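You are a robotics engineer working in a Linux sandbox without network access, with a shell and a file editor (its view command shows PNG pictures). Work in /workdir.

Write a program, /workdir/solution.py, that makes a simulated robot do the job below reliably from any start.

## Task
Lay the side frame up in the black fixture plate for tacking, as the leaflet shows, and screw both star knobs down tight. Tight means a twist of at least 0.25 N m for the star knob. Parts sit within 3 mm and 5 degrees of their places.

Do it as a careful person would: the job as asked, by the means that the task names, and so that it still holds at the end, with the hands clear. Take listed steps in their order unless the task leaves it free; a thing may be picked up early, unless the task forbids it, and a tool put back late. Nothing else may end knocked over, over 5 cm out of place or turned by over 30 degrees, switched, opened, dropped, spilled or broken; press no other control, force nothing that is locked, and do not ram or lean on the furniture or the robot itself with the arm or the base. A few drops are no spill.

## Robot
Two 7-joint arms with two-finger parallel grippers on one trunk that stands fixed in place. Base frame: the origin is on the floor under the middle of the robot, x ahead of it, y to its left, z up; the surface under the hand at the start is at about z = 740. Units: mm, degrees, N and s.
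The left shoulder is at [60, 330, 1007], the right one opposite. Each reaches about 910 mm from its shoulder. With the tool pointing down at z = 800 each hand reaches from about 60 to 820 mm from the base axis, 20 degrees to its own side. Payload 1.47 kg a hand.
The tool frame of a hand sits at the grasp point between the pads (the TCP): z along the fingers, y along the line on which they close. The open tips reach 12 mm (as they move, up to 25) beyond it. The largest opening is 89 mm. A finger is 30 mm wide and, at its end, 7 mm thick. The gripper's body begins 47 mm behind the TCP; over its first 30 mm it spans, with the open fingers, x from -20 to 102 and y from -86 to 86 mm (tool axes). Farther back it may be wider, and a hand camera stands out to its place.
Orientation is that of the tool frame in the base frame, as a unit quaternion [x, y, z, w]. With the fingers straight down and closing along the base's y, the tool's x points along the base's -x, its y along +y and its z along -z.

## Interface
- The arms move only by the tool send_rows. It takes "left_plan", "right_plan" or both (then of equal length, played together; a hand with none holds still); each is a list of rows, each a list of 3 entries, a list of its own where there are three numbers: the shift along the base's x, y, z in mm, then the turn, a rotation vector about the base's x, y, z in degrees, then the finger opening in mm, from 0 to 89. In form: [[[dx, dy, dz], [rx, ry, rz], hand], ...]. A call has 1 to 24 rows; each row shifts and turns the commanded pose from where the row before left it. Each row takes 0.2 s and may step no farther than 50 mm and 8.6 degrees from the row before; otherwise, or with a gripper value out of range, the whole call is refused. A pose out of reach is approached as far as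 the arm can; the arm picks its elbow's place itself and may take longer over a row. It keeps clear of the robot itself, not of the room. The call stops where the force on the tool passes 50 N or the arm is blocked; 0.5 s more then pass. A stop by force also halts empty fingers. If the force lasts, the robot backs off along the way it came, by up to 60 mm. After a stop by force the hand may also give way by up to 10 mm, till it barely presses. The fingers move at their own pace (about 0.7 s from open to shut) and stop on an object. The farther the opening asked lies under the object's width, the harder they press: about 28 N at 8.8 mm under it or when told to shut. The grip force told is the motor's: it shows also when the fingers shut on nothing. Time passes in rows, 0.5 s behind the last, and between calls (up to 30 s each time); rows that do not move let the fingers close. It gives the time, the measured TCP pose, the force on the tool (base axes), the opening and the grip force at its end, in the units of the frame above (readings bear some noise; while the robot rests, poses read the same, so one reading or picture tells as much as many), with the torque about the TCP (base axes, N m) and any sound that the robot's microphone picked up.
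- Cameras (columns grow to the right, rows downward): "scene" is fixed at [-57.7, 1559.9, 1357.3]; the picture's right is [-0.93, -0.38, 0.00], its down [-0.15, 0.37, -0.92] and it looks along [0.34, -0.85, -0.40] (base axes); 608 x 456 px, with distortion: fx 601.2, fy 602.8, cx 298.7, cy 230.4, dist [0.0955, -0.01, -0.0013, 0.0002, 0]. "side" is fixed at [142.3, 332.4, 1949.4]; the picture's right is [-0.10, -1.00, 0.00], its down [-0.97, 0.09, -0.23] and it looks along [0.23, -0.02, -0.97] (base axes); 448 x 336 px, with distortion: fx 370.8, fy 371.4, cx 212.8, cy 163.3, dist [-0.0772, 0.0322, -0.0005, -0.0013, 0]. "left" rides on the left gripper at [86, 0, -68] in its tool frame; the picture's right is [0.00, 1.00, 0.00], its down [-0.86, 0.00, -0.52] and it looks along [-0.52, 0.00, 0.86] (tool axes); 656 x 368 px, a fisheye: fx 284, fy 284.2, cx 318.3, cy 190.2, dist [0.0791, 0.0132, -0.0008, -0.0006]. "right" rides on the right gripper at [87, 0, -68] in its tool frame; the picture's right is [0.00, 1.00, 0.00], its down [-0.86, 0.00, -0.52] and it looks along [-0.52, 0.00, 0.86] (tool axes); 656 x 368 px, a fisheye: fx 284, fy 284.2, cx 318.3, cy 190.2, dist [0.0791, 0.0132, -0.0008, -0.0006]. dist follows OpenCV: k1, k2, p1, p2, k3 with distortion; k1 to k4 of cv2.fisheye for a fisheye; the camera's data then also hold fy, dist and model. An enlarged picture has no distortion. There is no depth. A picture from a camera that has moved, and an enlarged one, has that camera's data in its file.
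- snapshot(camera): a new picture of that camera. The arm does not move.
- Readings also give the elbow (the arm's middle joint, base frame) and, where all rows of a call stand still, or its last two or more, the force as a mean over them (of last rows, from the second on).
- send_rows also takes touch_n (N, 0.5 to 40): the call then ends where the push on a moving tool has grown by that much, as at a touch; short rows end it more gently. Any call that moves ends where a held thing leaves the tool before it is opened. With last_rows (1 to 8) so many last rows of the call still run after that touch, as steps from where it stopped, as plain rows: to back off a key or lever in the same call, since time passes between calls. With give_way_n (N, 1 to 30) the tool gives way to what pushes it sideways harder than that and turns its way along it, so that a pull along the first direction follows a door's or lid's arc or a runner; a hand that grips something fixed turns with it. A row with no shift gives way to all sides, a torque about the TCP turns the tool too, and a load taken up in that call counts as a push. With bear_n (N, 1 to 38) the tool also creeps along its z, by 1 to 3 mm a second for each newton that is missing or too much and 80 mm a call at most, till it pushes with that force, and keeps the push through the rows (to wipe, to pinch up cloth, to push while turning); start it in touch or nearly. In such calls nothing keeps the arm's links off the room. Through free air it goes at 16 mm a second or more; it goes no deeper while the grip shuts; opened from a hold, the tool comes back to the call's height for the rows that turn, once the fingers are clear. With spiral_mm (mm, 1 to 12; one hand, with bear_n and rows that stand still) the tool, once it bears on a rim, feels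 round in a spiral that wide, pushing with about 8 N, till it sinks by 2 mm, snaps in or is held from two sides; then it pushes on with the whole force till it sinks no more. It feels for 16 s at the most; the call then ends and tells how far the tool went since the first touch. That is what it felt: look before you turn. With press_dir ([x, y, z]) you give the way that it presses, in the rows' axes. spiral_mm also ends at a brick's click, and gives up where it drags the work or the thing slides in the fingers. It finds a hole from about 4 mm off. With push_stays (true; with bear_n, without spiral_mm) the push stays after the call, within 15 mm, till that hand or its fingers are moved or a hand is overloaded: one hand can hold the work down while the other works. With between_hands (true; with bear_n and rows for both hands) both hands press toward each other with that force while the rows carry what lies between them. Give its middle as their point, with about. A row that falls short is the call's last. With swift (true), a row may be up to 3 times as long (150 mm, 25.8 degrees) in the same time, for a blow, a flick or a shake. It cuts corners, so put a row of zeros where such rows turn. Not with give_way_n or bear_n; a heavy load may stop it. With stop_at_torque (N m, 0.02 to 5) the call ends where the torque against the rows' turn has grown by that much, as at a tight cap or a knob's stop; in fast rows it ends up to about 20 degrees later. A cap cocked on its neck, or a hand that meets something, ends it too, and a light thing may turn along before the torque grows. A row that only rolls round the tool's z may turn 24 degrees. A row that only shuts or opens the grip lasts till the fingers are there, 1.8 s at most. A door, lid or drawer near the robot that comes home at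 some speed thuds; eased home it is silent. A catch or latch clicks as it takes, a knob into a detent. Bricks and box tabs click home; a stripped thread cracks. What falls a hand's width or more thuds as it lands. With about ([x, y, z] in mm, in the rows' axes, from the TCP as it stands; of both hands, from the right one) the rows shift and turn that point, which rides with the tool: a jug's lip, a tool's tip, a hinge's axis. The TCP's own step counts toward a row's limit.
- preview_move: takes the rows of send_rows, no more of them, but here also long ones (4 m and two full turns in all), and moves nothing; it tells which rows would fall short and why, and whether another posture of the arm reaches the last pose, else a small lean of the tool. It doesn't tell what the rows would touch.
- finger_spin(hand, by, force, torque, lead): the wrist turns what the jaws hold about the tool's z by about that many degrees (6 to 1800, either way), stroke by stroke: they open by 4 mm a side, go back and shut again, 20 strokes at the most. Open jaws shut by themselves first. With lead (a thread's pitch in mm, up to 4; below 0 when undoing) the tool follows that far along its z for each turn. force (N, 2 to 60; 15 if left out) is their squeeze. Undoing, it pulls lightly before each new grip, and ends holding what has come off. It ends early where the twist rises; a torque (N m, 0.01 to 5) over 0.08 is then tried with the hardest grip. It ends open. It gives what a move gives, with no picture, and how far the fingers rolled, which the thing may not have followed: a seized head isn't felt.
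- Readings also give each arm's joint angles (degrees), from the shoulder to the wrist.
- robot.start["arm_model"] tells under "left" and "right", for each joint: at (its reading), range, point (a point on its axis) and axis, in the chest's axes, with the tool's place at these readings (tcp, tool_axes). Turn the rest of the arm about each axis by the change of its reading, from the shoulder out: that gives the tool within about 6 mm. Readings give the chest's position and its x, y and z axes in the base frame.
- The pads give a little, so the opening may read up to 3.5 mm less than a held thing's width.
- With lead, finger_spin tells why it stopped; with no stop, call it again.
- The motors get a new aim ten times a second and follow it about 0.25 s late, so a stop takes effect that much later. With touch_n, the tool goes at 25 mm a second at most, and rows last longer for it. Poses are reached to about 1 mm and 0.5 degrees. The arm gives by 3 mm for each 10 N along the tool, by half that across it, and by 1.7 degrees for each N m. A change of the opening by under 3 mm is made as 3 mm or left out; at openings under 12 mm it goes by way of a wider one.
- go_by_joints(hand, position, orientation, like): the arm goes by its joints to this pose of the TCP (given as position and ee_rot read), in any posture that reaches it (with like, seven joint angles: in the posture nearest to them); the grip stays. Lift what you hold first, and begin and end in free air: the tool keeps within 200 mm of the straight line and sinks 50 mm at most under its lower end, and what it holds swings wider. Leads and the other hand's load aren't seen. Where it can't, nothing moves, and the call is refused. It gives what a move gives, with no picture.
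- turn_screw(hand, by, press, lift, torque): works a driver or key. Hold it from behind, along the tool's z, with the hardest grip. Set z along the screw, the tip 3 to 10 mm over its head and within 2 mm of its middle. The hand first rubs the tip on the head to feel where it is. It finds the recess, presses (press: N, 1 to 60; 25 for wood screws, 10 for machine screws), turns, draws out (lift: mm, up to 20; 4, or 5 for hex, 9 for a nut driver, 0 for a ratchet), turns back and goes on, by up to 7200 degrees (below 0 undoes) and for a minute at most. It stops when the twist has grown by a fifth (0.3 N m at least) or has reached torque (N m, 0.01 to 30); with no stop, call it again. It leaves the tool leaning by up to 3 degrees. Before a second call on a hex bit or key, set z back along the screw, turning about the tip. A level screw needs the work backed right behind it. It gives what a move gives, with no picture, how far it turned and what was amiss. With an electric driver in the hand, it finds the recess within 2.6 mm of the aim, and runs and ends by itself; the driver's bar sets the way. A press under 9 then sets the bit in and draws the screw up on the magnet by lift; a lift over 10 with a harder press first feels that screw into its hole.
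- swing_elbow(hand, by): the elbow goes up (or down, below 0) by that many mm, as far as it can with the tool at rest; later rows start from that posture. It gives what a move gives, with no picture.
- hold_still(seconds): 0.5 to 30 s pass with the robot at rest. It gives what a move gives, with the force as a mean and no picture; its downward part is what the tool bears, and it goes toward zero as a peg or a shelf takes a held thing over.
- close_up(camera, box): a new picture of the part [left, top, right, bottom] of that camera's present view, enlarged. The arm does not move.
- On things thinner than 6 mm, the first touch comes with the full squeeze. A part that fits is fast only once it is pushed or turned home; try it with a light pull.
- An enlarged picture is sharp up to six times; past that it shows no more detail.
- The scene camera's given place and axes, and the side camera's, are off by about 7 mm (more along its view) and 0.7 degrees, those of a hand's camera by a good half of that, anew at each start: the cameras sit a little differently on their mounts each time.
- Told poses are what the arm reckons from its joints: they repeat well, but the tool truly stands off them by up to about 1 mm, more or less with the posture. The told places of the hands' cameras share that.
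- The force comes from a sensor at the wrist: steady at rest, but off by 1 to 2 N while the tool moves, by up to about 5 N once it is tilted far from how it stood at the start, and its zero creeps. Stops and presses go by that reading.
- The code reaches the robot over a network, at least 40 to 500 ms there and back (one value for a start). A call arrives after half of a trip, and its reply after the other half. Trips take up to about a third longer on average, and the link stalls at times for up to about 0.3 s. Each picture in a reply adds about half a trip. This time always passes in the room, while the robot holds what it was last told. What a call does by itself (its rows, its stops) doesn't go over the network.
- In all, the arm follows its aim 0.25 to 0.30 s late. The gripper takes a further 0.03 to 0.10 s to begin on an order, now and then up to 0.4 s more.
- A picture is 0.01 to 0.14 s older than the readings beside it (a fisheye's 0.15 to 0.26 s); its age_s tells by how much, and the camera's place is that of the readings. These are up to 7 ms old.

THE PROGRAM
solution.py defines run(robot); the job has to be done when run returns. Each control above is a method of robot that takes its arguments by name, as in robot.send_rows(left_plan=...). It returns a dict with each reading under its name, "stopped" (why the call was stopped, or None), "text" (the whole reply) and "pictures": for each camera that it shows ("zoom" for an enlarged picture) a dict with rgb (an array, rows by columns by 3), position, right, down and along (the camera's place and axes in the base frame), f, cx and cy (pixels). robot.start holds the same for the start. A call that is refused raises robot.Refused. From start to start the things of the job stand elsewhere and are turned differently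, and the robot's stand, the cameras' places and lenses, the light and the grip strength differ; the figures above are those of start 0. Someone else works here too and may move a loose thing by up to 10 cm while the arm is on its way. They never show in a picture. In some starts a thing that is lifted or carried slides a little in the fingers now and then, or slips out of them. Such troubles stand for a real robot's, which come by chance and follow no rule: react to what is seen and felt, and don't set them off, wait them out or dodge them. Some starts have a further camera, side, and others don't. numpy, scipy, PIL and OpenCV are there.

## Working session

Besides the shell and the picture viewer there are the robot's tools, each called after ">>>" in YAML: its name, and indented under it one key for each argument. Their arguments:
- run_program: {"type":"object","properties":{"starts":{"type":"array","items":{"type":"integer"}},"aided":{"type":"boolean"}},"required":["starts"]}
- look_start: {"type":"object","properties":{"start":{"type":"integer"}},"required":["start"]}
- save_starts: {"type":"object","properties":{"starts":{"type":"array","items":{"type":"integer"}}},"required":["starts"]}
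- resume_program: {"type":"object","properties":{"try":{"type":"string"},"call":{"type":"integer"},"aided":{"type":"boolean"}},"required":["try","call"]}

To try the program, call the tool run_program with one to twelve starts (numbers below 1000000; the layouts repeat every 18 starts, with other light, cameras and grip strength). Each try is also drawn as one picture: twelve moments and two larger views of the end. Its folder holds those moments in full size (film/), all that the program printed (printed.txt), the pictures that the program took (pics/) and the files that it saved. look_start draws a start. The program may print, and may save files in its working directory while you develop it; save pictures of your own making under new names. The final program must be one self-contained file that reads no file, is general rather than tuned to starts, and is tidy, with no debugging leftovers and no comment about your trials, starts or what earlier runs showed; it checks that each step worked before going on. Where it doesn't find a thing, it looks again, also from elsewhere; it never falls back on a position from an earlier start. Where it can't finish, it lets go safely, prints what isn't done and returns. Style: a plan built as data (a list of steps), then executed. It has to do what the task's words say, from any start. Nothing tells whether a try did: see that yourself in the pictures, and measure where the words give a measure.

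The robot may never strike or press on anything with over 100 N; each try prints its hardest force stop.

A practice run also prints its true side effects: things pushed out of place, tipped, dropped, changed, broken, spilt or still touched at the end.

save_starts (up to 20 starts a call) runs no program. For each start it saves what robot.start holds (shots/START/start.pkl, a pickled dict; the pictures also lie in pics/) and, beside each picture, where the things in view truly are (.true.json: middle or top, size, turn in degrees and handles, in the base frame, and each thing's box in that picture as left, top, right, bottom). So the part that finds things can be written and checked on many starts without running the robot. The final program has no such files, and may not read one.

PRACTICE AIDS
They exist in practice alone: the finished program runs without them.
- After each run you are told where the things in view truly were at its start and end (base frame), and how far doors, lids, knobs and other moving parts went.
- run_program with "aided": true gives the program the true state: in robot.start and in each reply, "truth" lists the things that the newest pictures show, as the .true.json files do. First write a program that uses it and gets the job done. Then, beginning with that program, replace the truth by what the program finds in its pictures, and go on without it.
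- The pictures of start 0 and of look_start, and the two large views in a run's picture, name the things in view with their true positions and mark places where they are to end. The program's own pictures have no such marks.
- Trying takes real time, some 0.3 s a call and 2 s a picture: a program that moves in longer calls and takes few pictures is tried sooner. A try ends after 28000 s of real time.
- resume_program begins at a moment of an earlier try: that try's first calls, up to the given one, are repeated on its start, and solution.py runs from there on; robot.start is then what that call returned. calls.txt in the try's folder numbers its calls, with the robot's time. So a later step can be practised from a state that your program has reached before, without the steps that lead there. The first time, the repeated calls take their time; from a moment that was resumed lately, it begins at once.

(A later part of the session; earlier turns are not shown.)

```bash
cd /workdir && cat src/e_hand.py
```

```text
def cloud(solids):
    """Points on the bounding boxes of the solids."""
    points = []
    for solid in solids:
        low, high = solid.min(axis=0), solid.max(axis=0)
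        counts = np.clip(np.ceil((high - low) / 5), 1, 10).astype(int)
        shares = np.indices(counts + 1).reshape(3, -1).T / counts
        points.append(low + (high - low) * shares[(shares % 1 == 0).any(axis=1)])
    return np.vstack(points)


@lru_cache(maxsize=None)
def hand_cloud(*openings):
    return np.unique(np.vstack([cloud(gripper(opening)) for opening in openings]), axis=0)


class Relief:
    """The heights of the things on the bench, widened by several margins."""
    chart = Chart([-100, -900], [1200, 1200])
    margins = np.array([0, 1.5, 3, 6, 9, 21])

    def __init__(self, things):
        heights = np.full(self.chart.size, BENCH, np.float32)
        solids = [apply(thing.pose, solid) for thing in things for solid in thing.shape.solids]
        for solid in sorted(solids, key=lambda solid: solid[:, 2].max()):
            self.chart.paint(heights, solid, solid[:, 2].max())
        sizes = (2 * self.margins / self.chart.step + 1).astype(int)
        self.layers = np.dstack([cv2.dilate(heights, cv2.getStructuringElement(cv2.MORPH_ELLIPSE, (size, size)))
                                 for size in sizes])

    def depths(self, points):
        i, j = np.clip(np.round(self.chart.cells(points)).astype(int), 0, np.subtract(self.chart.size, 1)).T
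        return (self.layers[i, j] - points[:, 2:]).max(axis=0)

    def room(self, points):
        """The widest margin that the points keep to all sides; below 0 if they touch something."""
        return max(self.margins[self.depths(points) < -0.8], default=-1)

    def lift(self, points):
        """How far the points have to rise to pass everything safely."""
        return self.depths(points)[-1] + 15


class Hand:
    """One arm with its gripper and camera."""
    WIDE = 89.0

    def __init__(self, robot, side):
        self.robot, self.side = robot, side
        self.chain = Chain(robot.start, side)
        self.mount = np.zeros(6)
        self.opening = self.WIDE
        self.part = self.held = self.held_width = None
        self.snags = []
        self.note(robot.start)

    def note(self, reply):
        self.pose = frame(*reply[self.side + "_position"])
        self.pose[:3, :3] = Rotation.from_quat(reply[self.side + "_ee_rot"]).as_matrix()
        self.joints = np.array(reply[self.side + "_joint angles"])
        self.gap = reply[self.side + "_opening"]
        stopped = reply.get("stopped") or ""
        if self.part and ("left the tool" in stopped or self.gap < self.held_width - 3):
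            name, self.part = self.part.shape.name, None
            raise Lost(f"the {name} slipped out of the fingers", self.pose)
        return stopped

    # ---- moving

    def send(self, poses, **options):
        """One call with a row for each pose; tells why it stopped, if it did."""
        rows = [[(b[:3, 3] - a[:3, 3]).tolist(), turn_of(b @ inverse(a)).tolist(), float(self.opening)]
                for a, b in zip([self.pose] + poses, poses)]
        try:
            return self.note(self.robot.send_rows(**{self.side + "_plan": rows}, **options))
        except self.robot.Refused as refusal:
            raise Trouble(f"a move of the {self.side} hand was refused: {refusal}") from refusal

    def follow(self, poses, **options):
        """Moves through the poses, taking them up again where a call fell short; tells why it stopped."""
        hitches = 0
        while poses:
            stopped = self.send(poses[:24], **options)
            if stopped:
                return stopped
            misses = [distance(self.pose, pose) for pose in poses[:24]]
            if misses[-1] < 5:
                poses = poses[24:]
            elif hitches < 2:
                hitches, nearest = hitches + 1, int(np.argmin(misses))
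                poses = self.line(self.pose, poses[nearest]) + poses[nearest + 1:]
            else:
                raise Trouble(f"the {self.side} hand does not reach")
        return ""

    @staticmethod
    def line(start, goal, step=49.0):
        """Evenly spaced poses from start to goal."""
        shift, turn = goal[:3, 3] - start[:3, 3], turn_of(goal @ inverse(start))
        count = int(max(np.linalg.norm(shift) / step, np.linalg.norm(turn) / 8.3)) + 1
        return [between(start, goal, share) for share in np.linspace(0, 1, count + 1)[1:]]

    def drive(self, poses):
        """Follows the poses through free air and comes to rest at the last."""
        legs = zip([self.pose] + poses, poses + poses[-1:])
        stopped = self.follow([pose for start, goal in legs for pose in self.line(start, goal)])
        if stopped:
            raise Trouble(f"the {self.side} hand did not get through: {stopped}")

    def move(self, goal, step=30.0):
        self.drive(self.line(self.pose, goal, step))

    def feel(self, goal, force, step=4.0):
        """Moves gently towards the goal; tells whether it touched something on the way."""
        return bool(self.follow(self.line(self.pose, goal, step), touch_n=force))

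    def settle(self, goal):
        """Creeps up to the goal by halves, since small steps overshoot."""
        for _ in range(3):
            if apart(self.pose, goal) < 0.45:
                break
            self.send([between(self.pose, goal, 0.5)])

    def twist(self, angle, shift, step, **options):
        """Turns about the upright through the TCP; tells whether it was stopped."""
        x, y, z = self.pose[:3, 3]
        shares = np.linspace(0, 1, int(np.ceil(abs(angle) / step)) + 1)[1:]
        return bool(self.follow([frame(x, y, z + t * shift, t * angle) @ frame(-x, -y, -z) @ self.pose
                                 for t in shares], **options))

    def body(self):
        """Points on the hand and on what it holds, in the tool's frame."""
        points = hand_cloud(round(self.gap))
        return np.vstack([points, apply(self.held, cloud(self.part.shape.solids))]) if self.part else points

    def rise(self, relief):
        """Goes straight up till it is clear of everything."""
        lift = min(relief.lift(apply(self.pose, self.body())), self.chain.headroom(self.pose))
        if lift > 0:
            self.move(raised(self.pose, lift), 15)

    def travel(self, goal, relief):
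        """Goes up as far as the way needs, round the shoulder, and down to the goal."""
        routes, body = [], self.body()
        for pull in (0, 60, -60, 130, -130, 200):
            poses = self.chain.arc(self.pose, goal, self.joints[6], pull)
            needs = np.maximum([relief.lift(apply(pose, body)) for pose in poses], 0)
            rooms = np.array([self.chain.headroom(pose) for pose in poses])
            heights = np.array([pose[2, 3] for pose in poses])
            if np.all((needs <= rooms)[1:]) and needs.max() < 280:
                floor = np.max((heights + needs)[needs > 0], initial=BENCH)
                lifts = np.maximum(np.minimum(floor - heights, rooms), 0)
                routes.append((floor + abs(pull) / 4, [raised(pose, lift) for pose, lift in zip(poses, lifts)]))
        if not routes:
            raise Trouble(f"the {self.side} hand has no free way")
        poses = min(routes, key=lambda route: route[0])[1]
        up = self.line(self.pose, poses[0], 30) + poses[:1] if poses[0][2, 3] > self.pose[2, 3] + 1 else []
        down = poses[-1:] + self.line(poses[-1], goal, 30) if poses[-1][2, 3] > goal[2, 3] + 1 else []
        self.drive(up + poses[1:] + down)

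    def straighten(self, relief):
        """Brings a drifting elbow back up, where the hand has room for it."""
        joints = self.chain.solve(self.pose)
        if joints is None or abs(self.joints[2]) < 15:
            return
        sweep = [self.chain.forward(self.joints + t * (joints - self.joints))[0] for t in (0.25, 0.5, 0.75)]
        if all(relief.lift(apply(pose, self.body())) < 0 for pose in sweep):
            orientation = Rotation.from_matrix(self.pose[:3, :3]).as_quat()
            with suppress(self.robot.Refused):
                self.note(self.robot.go_by_joints(hand=self.side, position=self.pose[:3, 3].tolist(),
                                                  orientation=orientation.tolist(), like=joints.tolist()))
            self.send([self.pose])

    def park(self, relief):
        side = self.chain.sense
        self.travel(pointing_down(300, 640 * side, 1070, 130 * side), relief)

    # ---- looking

    def viewpoints(self, point, away, yaw, tilt, relief):
        """Poses from which the camera looks at the point, those nearest to this yaw first."""
        bearing, radius = self.chain.polar(point)
        for shift, turn in product((0, 50, 100, 160), sorted(range(-180, 180, 20), key=abs)):
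            aim = self.chain.around(bearing, radius + shift * np.sign(500 - radius))
            pose = pointing_down(*aim, point[2], yaw + turn, tilt)
            pose = pose @ frame(pitch=-31) @ frame(z=-away) @ frame(pitch=31) @ inverse(EYE)
            if (self.chain.headroom(pose) > 60 and self.chain.solve(pose) is not None
                    and relief.lift(apply(pose, hand_cloud(self.WIDE))) < 0):
                yield pose

    def look_at(self, point, away, relief, yaw, tilt=31.0):
        for goal in islice(self.viewpoints(np.array(point), away, yaw, tilt, relief), 0, 9, 3):
            with suppress(Trouble):
                self.travel(goal, relief)
                self.straighten(relief)
                return self.look()
        raise Trouble(f"the {self.side} hand cannot look there")

    def look(self):
        if not self.part and self.opening != self.WIDE:
            self.set_fingers(self.WIDE)
        picture = self.robot.close_up(camera=self.side, box=[144, 0, 512, 368])["pictures"]["zoom"]
        return View(picture, self.pose, self.gap, self.mount)

    # ---- holding

    def set_fingers(self, opening):
        self.opening = opening
        self.send([self.pose])

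    def shut_on(self, part):
        self.set_fingers(max(0, part.width - 12))
        if not part.width - 4.5 < self.gap < part.width + 4.5:
            raise Lost(f"the fingers did not shut on the {part.shape.name}", self.pose)

    def grasp(self, part, goal, grip):
        """Shuts the fingers on the part; they centre it between them."""
        self.shut_on(part)
        x, _, z = apply(inverse(self.pose), goal[:3, 3])
        self.part, self.held, self.held_width = part, frame(x, 0, z) @ inverse(grip), self.gap

    def release(self, opening):
        self.part = None
        self.set_fingers(opening)

    def holding_at(self, pose):
        """The tool's pose that brings the held part to this pose."""
        return pose @ inverse(self.held)

    def height_over(self, seat):
        return (self.pose @ self.held)[2, 3] - seat[2, 3]

    def measure_slide(self):
        """Sees how far the part has slid down between the pads."""
        view, edges, pose = self.look(), self.part.shape.edges, raised(self.pose @ self.held, -5)
        pose = fit([view], edges, pose, [0, 0, 9, 0, 0, 0], frame(*pose[:3, 3]))
        if support([view], edges, pose)[0] > 0.35:
            self.held = inverse(self.pose) @ pose

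    def lower(self, seat):
        """Lowers the held part till it bears; tells whether it is then down on its seat."""
        self.feel(raised(self.pose, -self.height_over(seat) - 5), 6, 2)
        if 2 < self.height_over(seat) < 9:
            self.feel(raised(self.pose, -self.height_over(seat) - 2), 12, 2)
        if self.height_over(seat) > 7:
            self.measure_slide()
        return self.height_over(seat) < 7

    def feel_round(self):
        self.send([self.pose] * 4, bear_n=10, spiral_mm=4, press_dir=[0, 0, -1])

    def screw_down(self, floor):
        """Turns the held knob clockwise, stroke by stroke, till it is tight; the TCP stays above the floor."""
        knob, top, turned = self.part, self.pose, 0.0
        self.part = None
        while turned < 4000:
            start, room = self.pose, 160 + self.chain.sense * self.joints[6]
            sweep = knob.shape.period * (room // knob.shape.period)
            height = top[2, 3] - THREAD_PITCH * (turned + sweep) / 360
            sink = np.clip(start[2, 3] - max(height, floor), 0, 2)
            stiff = self.twist(-sweep, -sink, 20 if height > floor + 2 else 8, stop_at_torque=0.4)
            turned += (heading(start) - heading(self.pose) + 20) % 360 - 20
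            if stiff and self.twist(-16, 0, 2, stop_at_torque=0.25):
                return
            self.set_fingers(knob.width + 14)
            room = 160 - self.chain.sense * self.joints[6]
            self.twist(knob.shape.period * (room // knob.shape.period), 0, 22)
            self.settle(frame(*top[:2, 3], self.pose[2, 3], heading(self.pose)) @ DOWN)
            self.shut_on(knob)
        raise Trouble(f"the {knob.shape.name} does not tighten")
```

```bash
cd /workdir && cat src/f_bench.py src/g_plan.py
```

```text
# ---------------------------------------------------------------- the bench

class Bench:
    """What is known to stand where."""

    def __init__(self, hands):
        self.fixed = [Thing(COLUMN, frame(*hand.chain.shoulder[:2], BENCH)) for hand in hands]
        self.loose = []
        self.outline = None

    def relief(self, without=(), adding=()):
        return Relief([thing for thing in (*self.fixed, *self.loose, *adding) if thing not in without])

    def map_outline(self, views):
        chart = Chart([100, -800], [1100, 1100], 4)
        green = ndimage.binary_opening(chart.picture(views, "green", BENCH)[0] > 0.6, iterations=3)
        labels, _ = ndimage.label(green)
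        top = np.argwhere(labels == np.argmax(np.bincount(labels[green])))
        self.outline = cv2.convexHull((chart.low + chart.step * top).astype(np.float32))[:, 0]

    def forget(self, thing):
        self.fixed, self.loose = ([other for other in things if other is not thing]
                                  for things in (self.fixed, self.loose))

    def strike_off(self, view):
        """Forgets the loose things that ought to be in plain view, but are not there; tells whether it did."""
        count = len(self.loose)
        for thing in self.loose:
            edges, ray = thing.shape.edges, view.pose[:3, 3] - thing.pose[:3, 3]
            if ray[2] > 0.8 * np.linalg.norm(ray) and support([view], edges, thing.pose)[1] > 0.55:
                if support([view], edges, fit([view], edges, thing.pose, leeway(thing.shape, 5)))[0] < 0.4:
                    self.forget(thing)
        return len(self.loose) < count

    def find(self, views, shape, count, outline, base):
        """Up to count things of this shape, not yet known, that lie within the outline at this height."""
        chart = Chart(outline.min(axis=0) - 60, outline.max(axis=0) + 60, 2)
        solids = [apply(thing.pose, solid) for thing in self.fixed + self.loose for solid in thing.shape.solids]
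        taken = [solid for solid in solids if solid[:, 2].max() > base + 2 + 2 * (base > BENCH)]
        peaks = [pose for _, pose in candidates(views, shape, chart, base, taken) if within(outline, pose[:3, 3]) > -15]
        results = [examine(views, shape, pose) for pose in peaks[:count + 6]]
        found = []
        for sureness, pose in sorted(results, key=lambda result: -result[0]):
            used = np.zeros(chart.size, np.float32)
            for solid in taken:
                chart.paint(used, solid, 1)
            overlap = sample(used, chart.cells(apply(pose, 0.85 * shape.edges[:, 0]))[None, :, ::-1]).mean()
            if sureness > 0.55 and overlap < 0.15 and len(found) < count:
                found.append(Thing(shape, pose))
                taken += [apply(pose, solid) for solid in shape.solids]
        return found


def within(outline, point):
    """How far the point lies inside the outline."""
    return cv2.pointPolygonTest(outline.astype(np.float32), (float(point[0]), float(point[1])), True)


# ---------------------------------------------------------------- the plan

@dataclass(eq=False)
class Part:
    """How a kind of part is handled."""
    shape: Shape
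    width: float           # between the pads
    entry: float           # how far above its place it first meets the pin, stud or hole
    spots: list            # (cost, x, y, height of the fingertips, yaw of the tool) in its own frame
    tilts: tuple
    slews: tuple = (0,)    # turns that the shutting fingers may give it

    def grips(self):
        """The tool's poses in the part's frame, each with a cost; the first is the one wanted."""
        for (cost, x, y, low, yaw), tilt in product(self.spots, self.tilts):
            z = low + 15 * (np.cos(np.radians(tilt)) + abs(np.sin(np.radians(tilt))))
            back = frame(z=15 - fingertip(self.width))
            yield cost + abs(tilt) / 3 + 3 * (tilt < 0), pointing_down(x, y, z, yaw, tilt) @ back


def along(low, *offsets):
    """Spots along a part's x axis; a positive offset leaves its middle on the camera's side."""
    return [(cost, offset, 0, low, 0) for cost, offset in ((0, 0), *offsets)]


PINS = Part(PIN, 10, 18, [(0, 0, 0, 38, 0), (3, 0, 0, 47, 0)], (0, 15, -15, 27, -27, 38))
FALLEN_PINS = Part(FALLEN_PIN, 22, 0, [(abs(x - 5) / 4, x, 0, 2, yaw) for x in (5, -2, -9) for yaw in (0, 180)],
                   (55, 48, 0, 15, -15))
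RAILS = Part(RAIL, 40, 58, along(18, (8, 15), (8, -15)), (0, 12, -12, 24))
TUBES = Part(TUBE, 40, 40, along(20, (1, -22), (2, 22), (6, -36)), (0, 12, -12, 24, -24))
GUSSETS = Part(GUSSET, 4, 18, [(abs(y) / 5, 31.9, y, 5.5, yaw) for y in (0, 15, -15) for yaw in (90, -90)],
               (0, 10, -10, 20, -20))
BARS = Part(BAR, 22, 36, along(2.5, (8, 18), (10, -18), (18, 35), (35, 55)), (0, 10, -10, 20, -20, 30, 40))
COLLARS = Part(COLLAR, 25, 22, along(2.5, (4, 7), (4, -7), (12, 10), (12, -10)), (0, 10, -10, 19, -19, -27))
KNOBS = Part(KNOB, 38.3, 0, along(8, (4, 6), (4, -6)), (0, 10, -10, 20, -20, -28), (0, 12, -12, 22, -22))
HANDLING = {part.shape: part for part in (PINS, FALLEN_PINS, RAILS, TUBES, GUSSETS, BARS, COLLARS, KNOBS)}


@dataclass(eq=False)
class Step:
    """A part goes to its place in the plate's frame; a knob is then screwed down by travel."""
    part: Part
    place: np.ndarray
    travel: float = 0.0

    def __str__(self):
        return f"{self.part.shape.name} ({self.place[0, 3]:.0f}, {self.place[1, 3]:.0f})"


PLAN = ([Step(PINS, frame(80 * x, 140 * y, 7)) for x, y in CORNERS]
        + [Step(RAILS, frame(x, 0, 33, 90)) for x in (80, -80)]
        + [Step(TUBES, frame(0, y, 33)) for y in SEATS]
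        + [Step(GUSSETS, frame(80 * x, 140 * y, 73, np.degrees(np.arctan2(-y, -x)))) for x, y in CORNERS]
        + [Step(BARS, frame(0, y, 73)) for y in STUDS]
        + [Step(COLLARS, frame(0, y, 87)) for y in STUDS]
        + [Step(KNOBS, frame(0, y, 109), travel=10) for y in STUDS])
# The gussets can still swing on their pins, so they are looked over once more at the end.
LOOK_OVER = [step for step in PLAN if step.part is GUSSETS]
# Large parts are looked for first, so that their ends and corners are not taken for small ones.
STOCK = {part: sum(step.part is part for step in PLAN) for part in (RAILS, TUBES, GUSSETS, BARS, COLLARS, KNOBS, PINS)}


# ---------------------------------------------------------------- ways to take and lay a part

CROWDING = {-1: np.inf, 0: 40, 1.5: 14, 3: 5, 6: 1.5, 9: 0, 21: 0}  # the cost of a margin round the fingers
AWKWARD = 22  # the cost from which a detour may pay
DETOUR = 14


@dataclass
class Move:
    """One way to take a thing and bring it to a seat."""
    cost: float
    hand: Hand
    thing: Thing
    reach: np.ndarray         # the tool's pose in the thing's frame, as it lies
    grip: np.ndarray          # the same, once it is held
    opening: float
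    seat: np.ndarray = None
    release: float = 0.0
    step: Step = None         # the step that it completes, unless it only sets the thing aside


def cheapest(moves):
    return min(filter(None, moves), key=lambda move: move.cost, default=None)


def cost_of(move):
    return move.cost if move else np.inf


def finger_room(part, tool, relief):
    """The cost of opening and shutting the fingers at this pose, and the opening to use."""
    return min((extra + CROWDING[relief.room(apply(tool, hand_cloud(part.width, part.width + play)))],
                part.width + play) for extra, play in ((0, 11), (4, 6)))


def alike(shape, pose):
    """All the poses in which the thing would look the same."""
    return [pose @ frame(yaw=yaw) for yaw in np.arange(0, 360, shape.period or 15)]


def can_work_at(hand, tool, relief):
    """Whether the hand reaches this pose, and can open wide above it."""
    lift = relief.lift(apply(tool, hand_cloud(Hand.WIDE)))
    return lift < 130 < hand.chain.headroom(tool) and hand.chain.solve(tool) is not None


def picks(hand, thing, relief, centred=False):
    """The ways for this hand to take the thing, the cheapest first."""
    part, moves = HANDLING[thing.shape], []
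    for (cost, grip), turn, slew in product(part.grips(), alike(part.shape, np.eye(4)), part.slews):
        reach = turn @ frame(yaw=slew) @ grip
        tool = thing.pose @ reach
        if hand.chain.headroom(tool) > 130 and not (centred and lean(grip) + apart(grip, np.eye(4)) > 1):
            crowding, opening = finger_room(part, tool, relief)
            cost += crowding + abs(slew) / 3 + abs(hand.chain.roll_for(tool)) / 100
            cost += DETOUR * sum(distance(tool, snag) < 35 for snag in hand.snags)
            moves.append(Move(cost, hand, thing, reach, grip, opening))
    return (move for move in sorted(moves, key=cost_of)
            if move.cost < np.inf and can_work_at(hand, thing.pose @ move.reach, relief))


def best_move(hand, thing, seats, relief, step=None):
    """The cheapest way for this hand to bring the thing to one of the seats, or None."""
    to_screw, chain, best = bool(step and step.travel), hand.chain, None
    for pick in picks(hand, thing, relief, to_screw):
        if pick.cost >= cost_of(best):
            break
        roll = 130 * chain.sense if to_screw else chain.roll_for(thing.pose @ pick.reach)
        for seat in seats:
            tool = seat @ pick.grip
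            cost = pick.cost + abs(chain.roll_for(tool) - roll) / (10 if to_screw else 150)
            if cost < cost_of(best) and chain.headroom(tool) > 130:
                crowding, release = finger_room(HANDLING[thing.shape], tool, relief)
                if cost + crowding < cost_of(best) and can_work_at(hand, tool, relief):
                    best = replace(pick, cost=cost + crowding, seat=seat, release=release, step=step)
    return best
```

```bash
cd /workdir && cat src/h_job.py src/z_debug.py
```

```text
# ---------------------------------------------------------------- the job

# Where the cameras look, in the plate's frame: x, y, yaw from the arm's bearing, tilt.
CALIBRATION = {
    "left": [(60, 130, 310, 0), (-60, 130, 220, 10), (0, 0, 180, 31), (-60, -130, 140, 10), (60, -130, 50, 0)],
    "right": [(50, -140, 310, 0), (-60, 0, 200, 25), (-60, -140, 140, 10), (0, -60, 50, 0)]}
# Points of the bench to look at, in the plate's frame; the right hand takes their mirror images.
SURVEY = [(-170, 150), (-120, 480), (140, 430)]
SECOND_SURVEY = [(120, 100), (-200, 0), (-200, 320), (0, 300), (-150, 620), (100, 620), (280, 330)]


class Scout:
    """Finds things with the hand cameras, and keeps the list of them."""

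    def __init__(self, robot):
        self.left, self.right = self.hands = [Hand(robot, "left"), Hand(robot, "right")]
        self.working = self.right
        self.bench = Bench(self.hands)
        self.plates = {}  # the plate's pose as each hand reckons it

    def use(self, hand):
        """Only one hand at a time is over the middle of the bench."""
        if self.working is not hand:
            self.working.park(self.bench.relief())
            self.working = hand
        return hand

    def look_down(self, hand, point, away, twist=180, tilt=31):
        yaw = hand.chain.polar(np.array(point))[0] + twist
        return self.use(hand).look_at(point, away, self.bench.relief(), yaw, tilt)

    def find_plate(self):
        for x, y in ((500, 230), (550, 50), (500, 430), (400, 150)):
            views = [self.look_down(self.left, [x, y, BENCH], 460, 270)]
            peaks = candidates(views, PLATE, Chart([x - 300, y - 350], [x + 300, y + 350], 3), BENCH, [])
            poses = [fit(views, PLATE.edges, pose, [14, 14, 0, 0, 0, 3]) for _, pose in peaks[:5]]
            best = max(poses, key=lambda pose: support(views, PLATE.edges, pose)[0], default=None)
            if best is not None and likeness(views[0], PLATE, best) > 0.55:
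                return best, views
        raise Trouble("the fixture plate was not found")

    def find_leaflet(self, views, plate):
        chart = Chart(plate[:2, 3] + [115, -550], plate[:2, 3] + [400, 550], 3)
        poses = [fit(views, LEAFLET.edges, pose, [10, 25, 0, 0, 0, 3])
                 for _, pose in candidates(views, LEAFLET, chart, BENCH, [])[:4]]
        return max(poses, key=lambda pose: support(views, LEAFLET.edges, pose)[0], default=None)

    def survey(self):
        """Finds the plate, calibrates both hand cameras on it and lists all that stands on the bench."""
        pose, first = self.find_plate()
        plate, leaflet, seen = Thing(PLATE, pose), Thing(LEAFLET, frame(170) @ pose), []
        self.bench.fixed += [plate, leaflet]
        for hand, views in ((self.left, first), (self.right, [])):
            views += [self.look_down(hand, apply(plate.pose, [x, y, 25]), 250, twist, tilt)
                      for x, y, twist, tilt in CALIBRATION[hand.side]]
            self.plates[hand], hand.mount = calibrate(views, plate.pose)
            if support(views, PLATE.edges, self.plates[hand])[0] < 0.5:
                raise Trouble(f"the {hand.side} camera's pictures of the plate do not agree")
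            plate.pose = self.plates[self.left]
            seen += views + [self.look_down(hand, apply(plate.pose, [x, y * hand.chain.sense, 0]), 450)
                             for x, y in SURVEY]
        self.bench.map_outline(seen)
        pose = self.find_leaflet(seen, plate.pose)
        if pose is not None:
            leaflet.pose = pose
        self.bench.fixed += self.bench.find(seen, RACK, 1, self.bench.outline, BENCH)
        self.take_stock(seen)
        self.search()

    def known(self, part, things):
        return [thing for thing in things if thing.shape is part.shape or (part is PINS and thing.shape is FALLEN_PIN)]

    def missing(self, part):
        return STOCK[part] - len(self.known(part, self.bench.fixed + self.bench.loose))

    def take_stock(self, views):
        """Lists the missing parts that these views show: on the bench, on the plate or on the frame."""
        plate = apply(self.plates[self.left], PLATE.solids[0][:4])[:, :2]
        levels = [(self.bench.outline, BENCH), (plate, PLATE_TOP)]
        levels += [(plate, FRAME_TOP)] * bool(self.known(RAILS, self.bench.fixed))
        for (outline, base), (part, shape) in product(levels, [(part, part.shape) for part in STOCK] + [(PINS, FALLEN_PIN)]):
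            if self.missing(part):
                self.bench.loose += self.bench.find(views, shape, self.missing(part), outline, base)

    def search(self, near=None):
        """Looks for the missing parts: round a point, if there is one, and then all over the bench."""
        stops = [] if near is None else [(self.working, [near[0] + x, near[1] + y, BENCH], 330)
                                         for x, y in ((0, 0), (-70, 70), (50, -90))]
        stops += [(hand, apply(self.plates[self.left], [x, y * hand.chain.sense, 0]), 400)
                  for hand in sorted(self.hands, key=lambda hand: hand is not self.working)
                  for x, y in SECOND_SURVEY + SURVEY]
        views = []
        for hand, point, away in stops:
            if not any(self.missing(part) for part in STOCK):
                return
            with suppress(Trouble):
                views.append(self.look_down(hand, point, away))
                self.bench.strike_off(views[-1])
                self.take_stock(views[-3:])

    def refit(self, view, thing, shift):
        pose = fit([view], thing.shape.edges, thing.pose, leeway(thing.shape, shift))
        if support([view], thing.shape.edges, pose)[0] < 0.4:
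            self.bench.forget(thing)
            raise Lost(f"the {thing.shape.name} is no longer where it was", thing.pose)
        thing.pose = pose

    def inspect(self, move):
        """Looks at a thing and its neighbours from above before reaching for it."""
        thing, shape = move.thing, move.thing.shape
        view = self.use(move.hand).look_at(apply(thing.pose, [0, 0, shape.level]), 200 + 0.55 * shape.radius,
                                           self.bench.relief(), heading(thing.pose @ move.reach))
        self.refit(view, thing, 5)
        if self.bench.strike_off(view):
            raise Lost(f"something near the {shape.name} has been moved", thing.pose)

    def sight(self, hand, shape, seat):
        """The pose of the part that lies on or about this seat, or None."""
        for (turn, tilt), spread in zip(((0, 20), (90, 5), (-90, 5)), (4, 8, 12)):
            view = hand.look_at(apply(seat, [0, 0, shape.level]), 190 + 0.55 * shape.radius, self.bench.relief(),
                                heading(hand.pose) + turn, tilt)
            pose = fit([view], shape.edges, seat, leeway(shape, spread))
            if support([view], shape.edges, pose)[0] > 0.42:
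                return pose
        return None


class Planner(Scout):
    """Chooses what to take next, with which hand and how."""

    def move_to(self, thing, seats_for, step=None):
        relief = self.bench.relief(without=[thing])
        moves = [best_move(hand, thing, seats_for(hand), relief, step) for hand in self.hands]
        return cheapest(move and replace(move, cost=move.cost + 8 * (move.hand is self.right)) for move in moves)

    def direct_move(self, step, thing):
        if thing.shape is not step.part.shape:
            return None
        return self.move_to(thing, lambda hand: alike(thing.shape, self.plates[hand] @ step.place), step)

    def built(self, steps):
        return [Thing(step.part.shape, self.plates[self.left] @ step.place) for step in steps]

    def free_seats(self, part, thing):
        """Free places on the bench where the left hand can take the part with ease, the nearest first."""
        relief = self.bench.relief(without=[thing], adding=self.built(PLAN))
        points, (_, grip) = cloud(part.shape.solids) + [0, 0, 16], next(part.grips())
        spots = [frame(x, y, BENCH) for x, y in product(range(200, 760, 25), range(-350, 950, 25))]
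        spots = [spot for spot in spots if 290 < self.left.chain.polar(spot[:3, 3])[1] < 640
                 and apart(spot, thing.pose) > 30 and relief.lift(apply(spot, [[0, 0, 16]])) < 0]
        seats = (spot @ frame(yaw=yaw) for spot in sorted(spots, key=lambda spot: apart(spot, thing.pose))
                 for yaw in range(0, 360, 30))
        return list(islice((
            seat for seat in seats if relief.lift(apply(seat, points)) < 0
            and all(within(self.bench.outline, corner) > 30 for corner in apply(seat, part.shape.solids[0]))
            and finger_room(part, seat @ grip, relief)[0] == 0 and can_work_at(self.left, seat @ grip, relief)), 200))

    def aside_move(self, thing):
        """Sets a thing down where it is easy to take; a fallen pin is stood up, if the hand can lean enough."""
        seats = self.free_seats(HANDLING[thing.shape], thing)
        move = self.move_to(thing, lambda hand: seats)
        if thing.shape is FALLEN_PIN:
            upright = [seat @ inverse(TOPPLED) for seat in self.free_seats(PINS, thing)]
            standing = self.move_to(thing, lambda hand: upright)
            move = standing if cost_of(standing) < cost_of(move) + 2 * AWKWARD else move
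        return move and replace(move, cost=move.cost + DETOUR)

    def ease(self, thing, without=(), adding=()):
        """The cost of taking the thing, if the bench were so changed."""
        relief = self.bench.relief([thing, *without], adding)
        return min(cost_of(next(picks(hand, thing, relief), None)) for hand in self.hands)

    def hemmed_in_later(self, step):
        """A part that is easy to take now, but will not be once the frame stands beside it."""
        plate = apply(self.plates[self.left], PLATE.solids[0][:4])[:, :2]
        for thing in self.bench.loose:
            earlier = list(takewhile(lambda other: other.part.shape is not thing.shape, PLAN))
            near = max(within(plate, corner) for corner in apply(thing.pose, thing.shape.corners)) > -45
            if near and step in earlier and thing.shape is not FALLEN_PIN:
                gone = [other for other in self.bench.loose if other.shape in {done.part.shape for done in earlier}]
                later = self.ease(thing, gone, self.built(earlier))
                if later > AWKWARD and self.ease(thing) < min(later - DETOUR, 2 * AWKWARD):
                    return thing
        return None

    def clearing_moves(self, thing):
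        """Moves that set aside a neighbour of the thing, each with the cost of taking the thing afterwards."""
        for other in self.bench.loose:
            if 0 < apart(other.pose, thing.pose) < other.shape.radius + thing.shape.radius + 40:
                after = self.ease(thing, [other])
                move = after < self.ease(thing) - DETOUR and self.aside_move(other)
                if move:
                    yield replace(move, cost=move.cost + after)

    def choose(self, step, things):
        """The move that takes one of the things to the step's place, or else prepares that."""
        move = cheapest(self.direct_move(step, thing) for thing in things)
        if cost_of(move) > AWKWARD:
            move = cheapest([move] + [self.aside_move(thing) for thing in things if not (move and thing.set_aside)])
        if cost_of(move) > AWKWARD + DETOUR:
            move = cheapest([move] + [other for thing in things for other in self.clearing_moves(thing)])
        return move


class Job(Planner):
    """Carries the steps out."""

    def __init__(self, robot):
        super().__init__(robot)
        self.placed = {}  # for each step the thing in its place, and the hand that put it there
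        self.tight = set()

    def pick(self, move):
        hand, thing, relief = self.use(move.hand), move.thing, self.bench.relief()
        hand.snags.append(thing.pose @ move.reach)
        rise = max(55, relief.lift(apply(thing.pose @ move.reach, hand_cloud(Hand.WIDE, move.opening))))
        hand.travel(raised(thing.pose @ move.reach, rise), relief)
        self.refit(hand.look(), thing, 4)
        goal = thing.pose @ move.reach
        hand.move(raised(goal, rise))
        hand.set_fingers(move.opening)
        hand.feel(goal, 8)
        if hand.pose[2, 3] > goal[2, 3] + 3:
            raise Trouble(f"the fingers met something on their way to the {thing.shape.name}")
        hand.settle(goal)
        self.bench.forget(thing)
        hand.grasp(HANDLING[thing.shape], goal, move.grip)

    def put(self, hand, seat, entry):
        """Brings the held part over its seat and feels it home."""
        hand.travel(hand.holding_at(raised(seat, entry + 22)), self.bench.relief())
        for _ in range(3):
            over = hand.holding_at(raised(seat, entry + 10))
            hand.move(over)
            hand.settle(over)
            if hand.lower(seat):
                return
            if entry:
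                hand.feel_round()
                if hand.lower(seat):
                    return
            hand.move(raised(hand.pose, entry + 14 - hand.height_over(seat)), 10)
        raise Trouble(f"the {hand.part.shape.name} did not go home")

    def let_go(self, move):
        """Leaves the held part on its seat; a knob is first screwed down."""
        hand, step, thing = move.hand, move.step, Thing(move.thing.shape, move.seat, set_aside=True)
        if lean(thing.pose) > 45:
            thing = Thing(PIN, thing.pose @ TOPPLED, set_aside=True)
        (self.bench.fixed if step else self.bench.loose).append(thing)
        if step:
            self.placed[step] = thing, hand
        if step and step.travel:
            thing.pose = self.plates[hand] @ raised(step.place, -step.travel)
            hand.screw_down((thing.pose @ move.grip)[2, 3])
            self.tight.add(step)
        hand.release(move.release)
        hand.snags.clear()
        hand.rise(self.bench.relief())

    def fetch(self, step):
        """Makes one move towards having the step's part in its place."""
        if not self.known(step.part, self.bench.loose):
            self.search()
        hemmed_in = self.hemmed_in_later(step)
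        move = hemmed_in and self.aside_move(hemmed_in) or self.choose(step, self.known(step.part, self.bench.loose))
        if move:
            self.inspect(move)
            move = self.choose(step, [move.thing]) if move.step else self.aside_move(move.thing)
        if not move:
            raise Trouble(f"no {step.part.shape.name} can be taken")
        relief = self.bench.relief()
        self.pick(move)
        move.hand.rise(relief)
        self.put(move.hand, move.seat, step.part.entry if move.step else 0)
        self.let_go(move)

    def check(self, step):
        """Tells whether the part sits in its place; if it lies askew or is not tight, it is set right."""
        thing, hand = self.placed[step]
        shape, seat = thing.shape, self.plates[hand] @ raised(step.place, -step.travel)
        seen = self.sight(self.use(hand), shape, seat)
        if seen is None:
            self.bench.forget(self.placed.pop(step)[0])
            self.tight.discard(step)
            raise Lost(f"the {shape.name} is not in its place", seat)
        turned = abs(heading(inverse(seat) @ seen)) if shape.period > 60 else 0
        if apart(seen, seat) < 2.6 and turned < 3.5 and (step in self.tight or not step.travel):
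            return True
        thing.pose = raised(seen, step.travel / 2)
        seat = thing.pose if shape.period <= 60 else seat
        move = best_move(hand, thing, [seat], self.bench.relief(without=[thing]), step)
        if move is None:
            raise Trouble(f"the {shape.name} cannot be set right")
        self.pick(move)
        if not step.travel:
            hand.feel(hand.holding_at(seat), 10, 1)
        self.let_go(move)
        return False

    def set_down(self, hand):
        """Lays what the hand holds on a free place of the bench."""
        thing, grip = Thing(hand.part.shape, hand.pose @ hand.held), inverse(hand.held)
        relief, seats = self.bench.relief(), self.free_seats(hand.part, thing)
        hand.rise(relief)
        for seat in seats:
            crowding, release = finger_room(hand.part, seat @ grip, relief)
            if crowding < DETOUR and can_work_at(hand, seat @ grip, relief):
                self.put(hand, seat, 0)
                self.let_go(Move(0, hand, thing, grip, grip, release, seat, release))
                return
        raise Trouble(f"there is no place to set the {thing.shape.name} down")

    def free_hand(self):
        hand = self.working
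        if hand.part:
            self.set_down(hand)
        elif hand.opening < hand.gap - 3:
            hand.release(min(hand.gap + 11, Hand.WIDE))
        hand.rise(self.bench.relief())

    def carry_out(self, step):
        near = None
        for _ in range(12):
            try:
                self.free_hand()
                if near is not None:
                    self.search(near)
                    near = None
                if step not in self.placed:
                    self.fetch(step)
                if step in self.placed and self.check(step):
                    return
            except Trouble as trouble:
                print(f"{step}: {trouble}")
                near = trouble.where if isinstance(trouble, Lost) else near
        raise Trouble(f"too many tries at the {step}")

    def stand_clear(self):
        with suppress(Trouble):
            self.free_hand()
        with suppress(Trouble):
            self.working.park(self.bench.relief())


def run(robot):
    job, steps = Job(robot), PLAN + LOOK_OVER
    try:
        job.survey()
        while steps:
            job.carry_out(steps[0])
            steps = steps[1:]
    except Trouble as trouble:
        print(f"Stopped: {trouble}. Not done:", ", ".join(map(str, dict.fromkeys(steps))))
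    job.stand_clear()


# ---- development hooks (not part of the final program)
import pickle as _pk, traceback as _tb, os as _os
np.set_printoptions(precision=2, suppress=True, linewidth=200)
_log = open("trace.txt", "w", buffering=1)
_views = open("views.pkl", "wb")
_state = {"t": 0, "n": 0, "calls": 0}
def dbg(*a): print(f"[{_state['t']:.0f}|{_state['calls']}]", *a, file=_log)
def _p(p): return np.round(np.r_[p[:3, 3], heading(p), lean(p)], 1)
_note = Hand.note
def _n(h, r):
    _state["t"] = r.get("t", 0); _state["calls"] += 1; _state["text"] = r.get("text", "")
    try: return _note(h, r)
    finally: dbg("    .", h.side[0], _p(h.pose), "J", np.round(h.joints).astype(int), "F", r[h.side + "_wrist_force"], "M", r[h.side + "_moment"][2], "gap", h.gap, (r.get("stopped") or "")[:90], *([f"SOUND {r[k]}" for k in r if "sound" in k and r[k]]))
Hand.note = _n
_drive = Hand.drive
def _d(h, poses):
    try: _drive(h, poses)
    except Trouble as e:
        dbg("DRIVE", e, "goal", _p(poses[-1]), "n", len(poses), h.chain.solve(poses[-1])); raise
Hand.drive = _d
_send = Hand.send
def _s(h, poses, **o):
    r = _send(h, poses, **o)
    if not r and "bear_n" not in o and distance(h.pose, poses[-1]) >= 5: dbg("SHORT", _p(poses[-1]), len(poses), repr(_state["text"][:260]))
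    return r
Hand.send = _s
_vi = View.__init__
def _v(v, picture, tool, opening, mount):
    _vi(v, picture, tool, opening, mount); _state["calls"] += 1
    p = dict(picture); p["rgb"] = None; p["call"] = _state["calls"] - 2
    p["rgb"] = cv2.imencode(".png", picture["rgb"])[1]
    v.number = _state["n"]; _state["n"] += 1
    _pk.dump((p, tool, opening, mount), _views); _views.flush(); dbg("VIEW", v.number)
View.__init__ = _v
def _wrap(cls, name, before=None, after=None):
    f = getattr(cls, name)
    def g(*a, **k):
        x = before(*a, **k) if before else None
        r = f(*a, **k)
        if after: after(x, r, *a, **k)
        return r
    setattr(cls, name, staticmethod(g) if isinstance(cls.__dict__[name], staticmethod) else g)
def _six(m): return np.r_[m[:3, 3], turn_of(m)]
_fits = open("fits.pkl", "wb")
_fit = fit
def fit(views, edges, pose, spread, about=None):
    r = _fit(views, edges, pose, spread, about)
    who = _tb.extract_stack(limit=3)[-2].name
    if who in ("refit", "measure_slide", "sight"):
        a = pose if about is None else about
        name = [k for k, v in globals().items() if isinstance(v, Shape) and v.edges is edges][0]
        dbg("FIT", who, name, "view", views[0].number, "d", _six(inverse(a) @ r @ inverse(pose) @ a), "sup", np.array(support(views, edges, r)))
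        _pk.dump((who, name, views[0].number, pose, r, spread, about), _fits); _fits.flush()
    return r
_wrap(Job, "carry_out", lambda j, s: dbg("STEP", s))
_ti = Trouble.__init__
def _t(e, m, *a): Exception.__init__(e, m); dbg("TROUBLE", m)
Trouble.__init__ = _t
def _m(j, r): dbg("MOVE", r.thing.shape.name, r.hand.side, "direct" if r.step else "ASIDE", round(r.cost, 1), "pick", _p(r.thing.pose @ r.reach), r.opening, "put", _p(r.seat @ r.grip), r.release)
_wrap(Job, "pick", _m)
_wrap(Hand, "lower", None, lambda x, r, h, seat: dbg("LOWER", h.part.shape.name, r, "off", _six(inverse(seat) @ h.pose @ h.held)))
_wrap(Hand, "screw_down", lambda *a: _state["calls"], lambda x, r, h, f: dbg("SCREW", _state["calls"] - x, h.pose[2, 3] - f))
def _state_dump(j):
    dbg("SURVEY", [_p(p) for p in j.plates.values()], [h.mount for h in j.hands], {p.shape.name: j.missing(p) for p in STOCK if j.missing(p)})
    _pk.dump(dict(fixed=[(t.shape.name, t.pose) for t in j.bench.fixed], loose=[(t.shape.name, t.pose) for t in j.bench.loose], outline=j.bench.outline,
                  plates=list(j.plates.values()), mounts=[h.mount for h in j.hands], start={k: v for k, v in j.left.robot.start.items() if k != "pictures"}), open("bench.pkl", "wb"))
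_wrap(Scout, "survey", None, lambda x, r, j: _state_dump(j))
_scores = []
_examine = examine
def examine(*a):
    r = _examine(*a); _scores.append(round(float(r[0]), 2)); return r
_wrap(Bench, "find", lambda *a: _scores.clear(), lambda x, r, b, v, s, *a: dbg("FIND", s.name, a[-1], [tuple(np.round(_p(t.pose)[[0, 1, 3]]).tolist()) for t in r], sorted(_scores)[::-1][:6]))
_wrap(Bench, "strike_off", lambda b, v: list(b.loose), lambda x, r, b, v: [dbg("STRUCK", t.shape.name, _p(t.pose)) for t in x if t not in b.loose])
_run = run
def run(robot):
    try: _run(robot)
    except Exception:
        dbg(_tb.format_exc()); print("CRASH", _tb.format_exc()[-400:])
```

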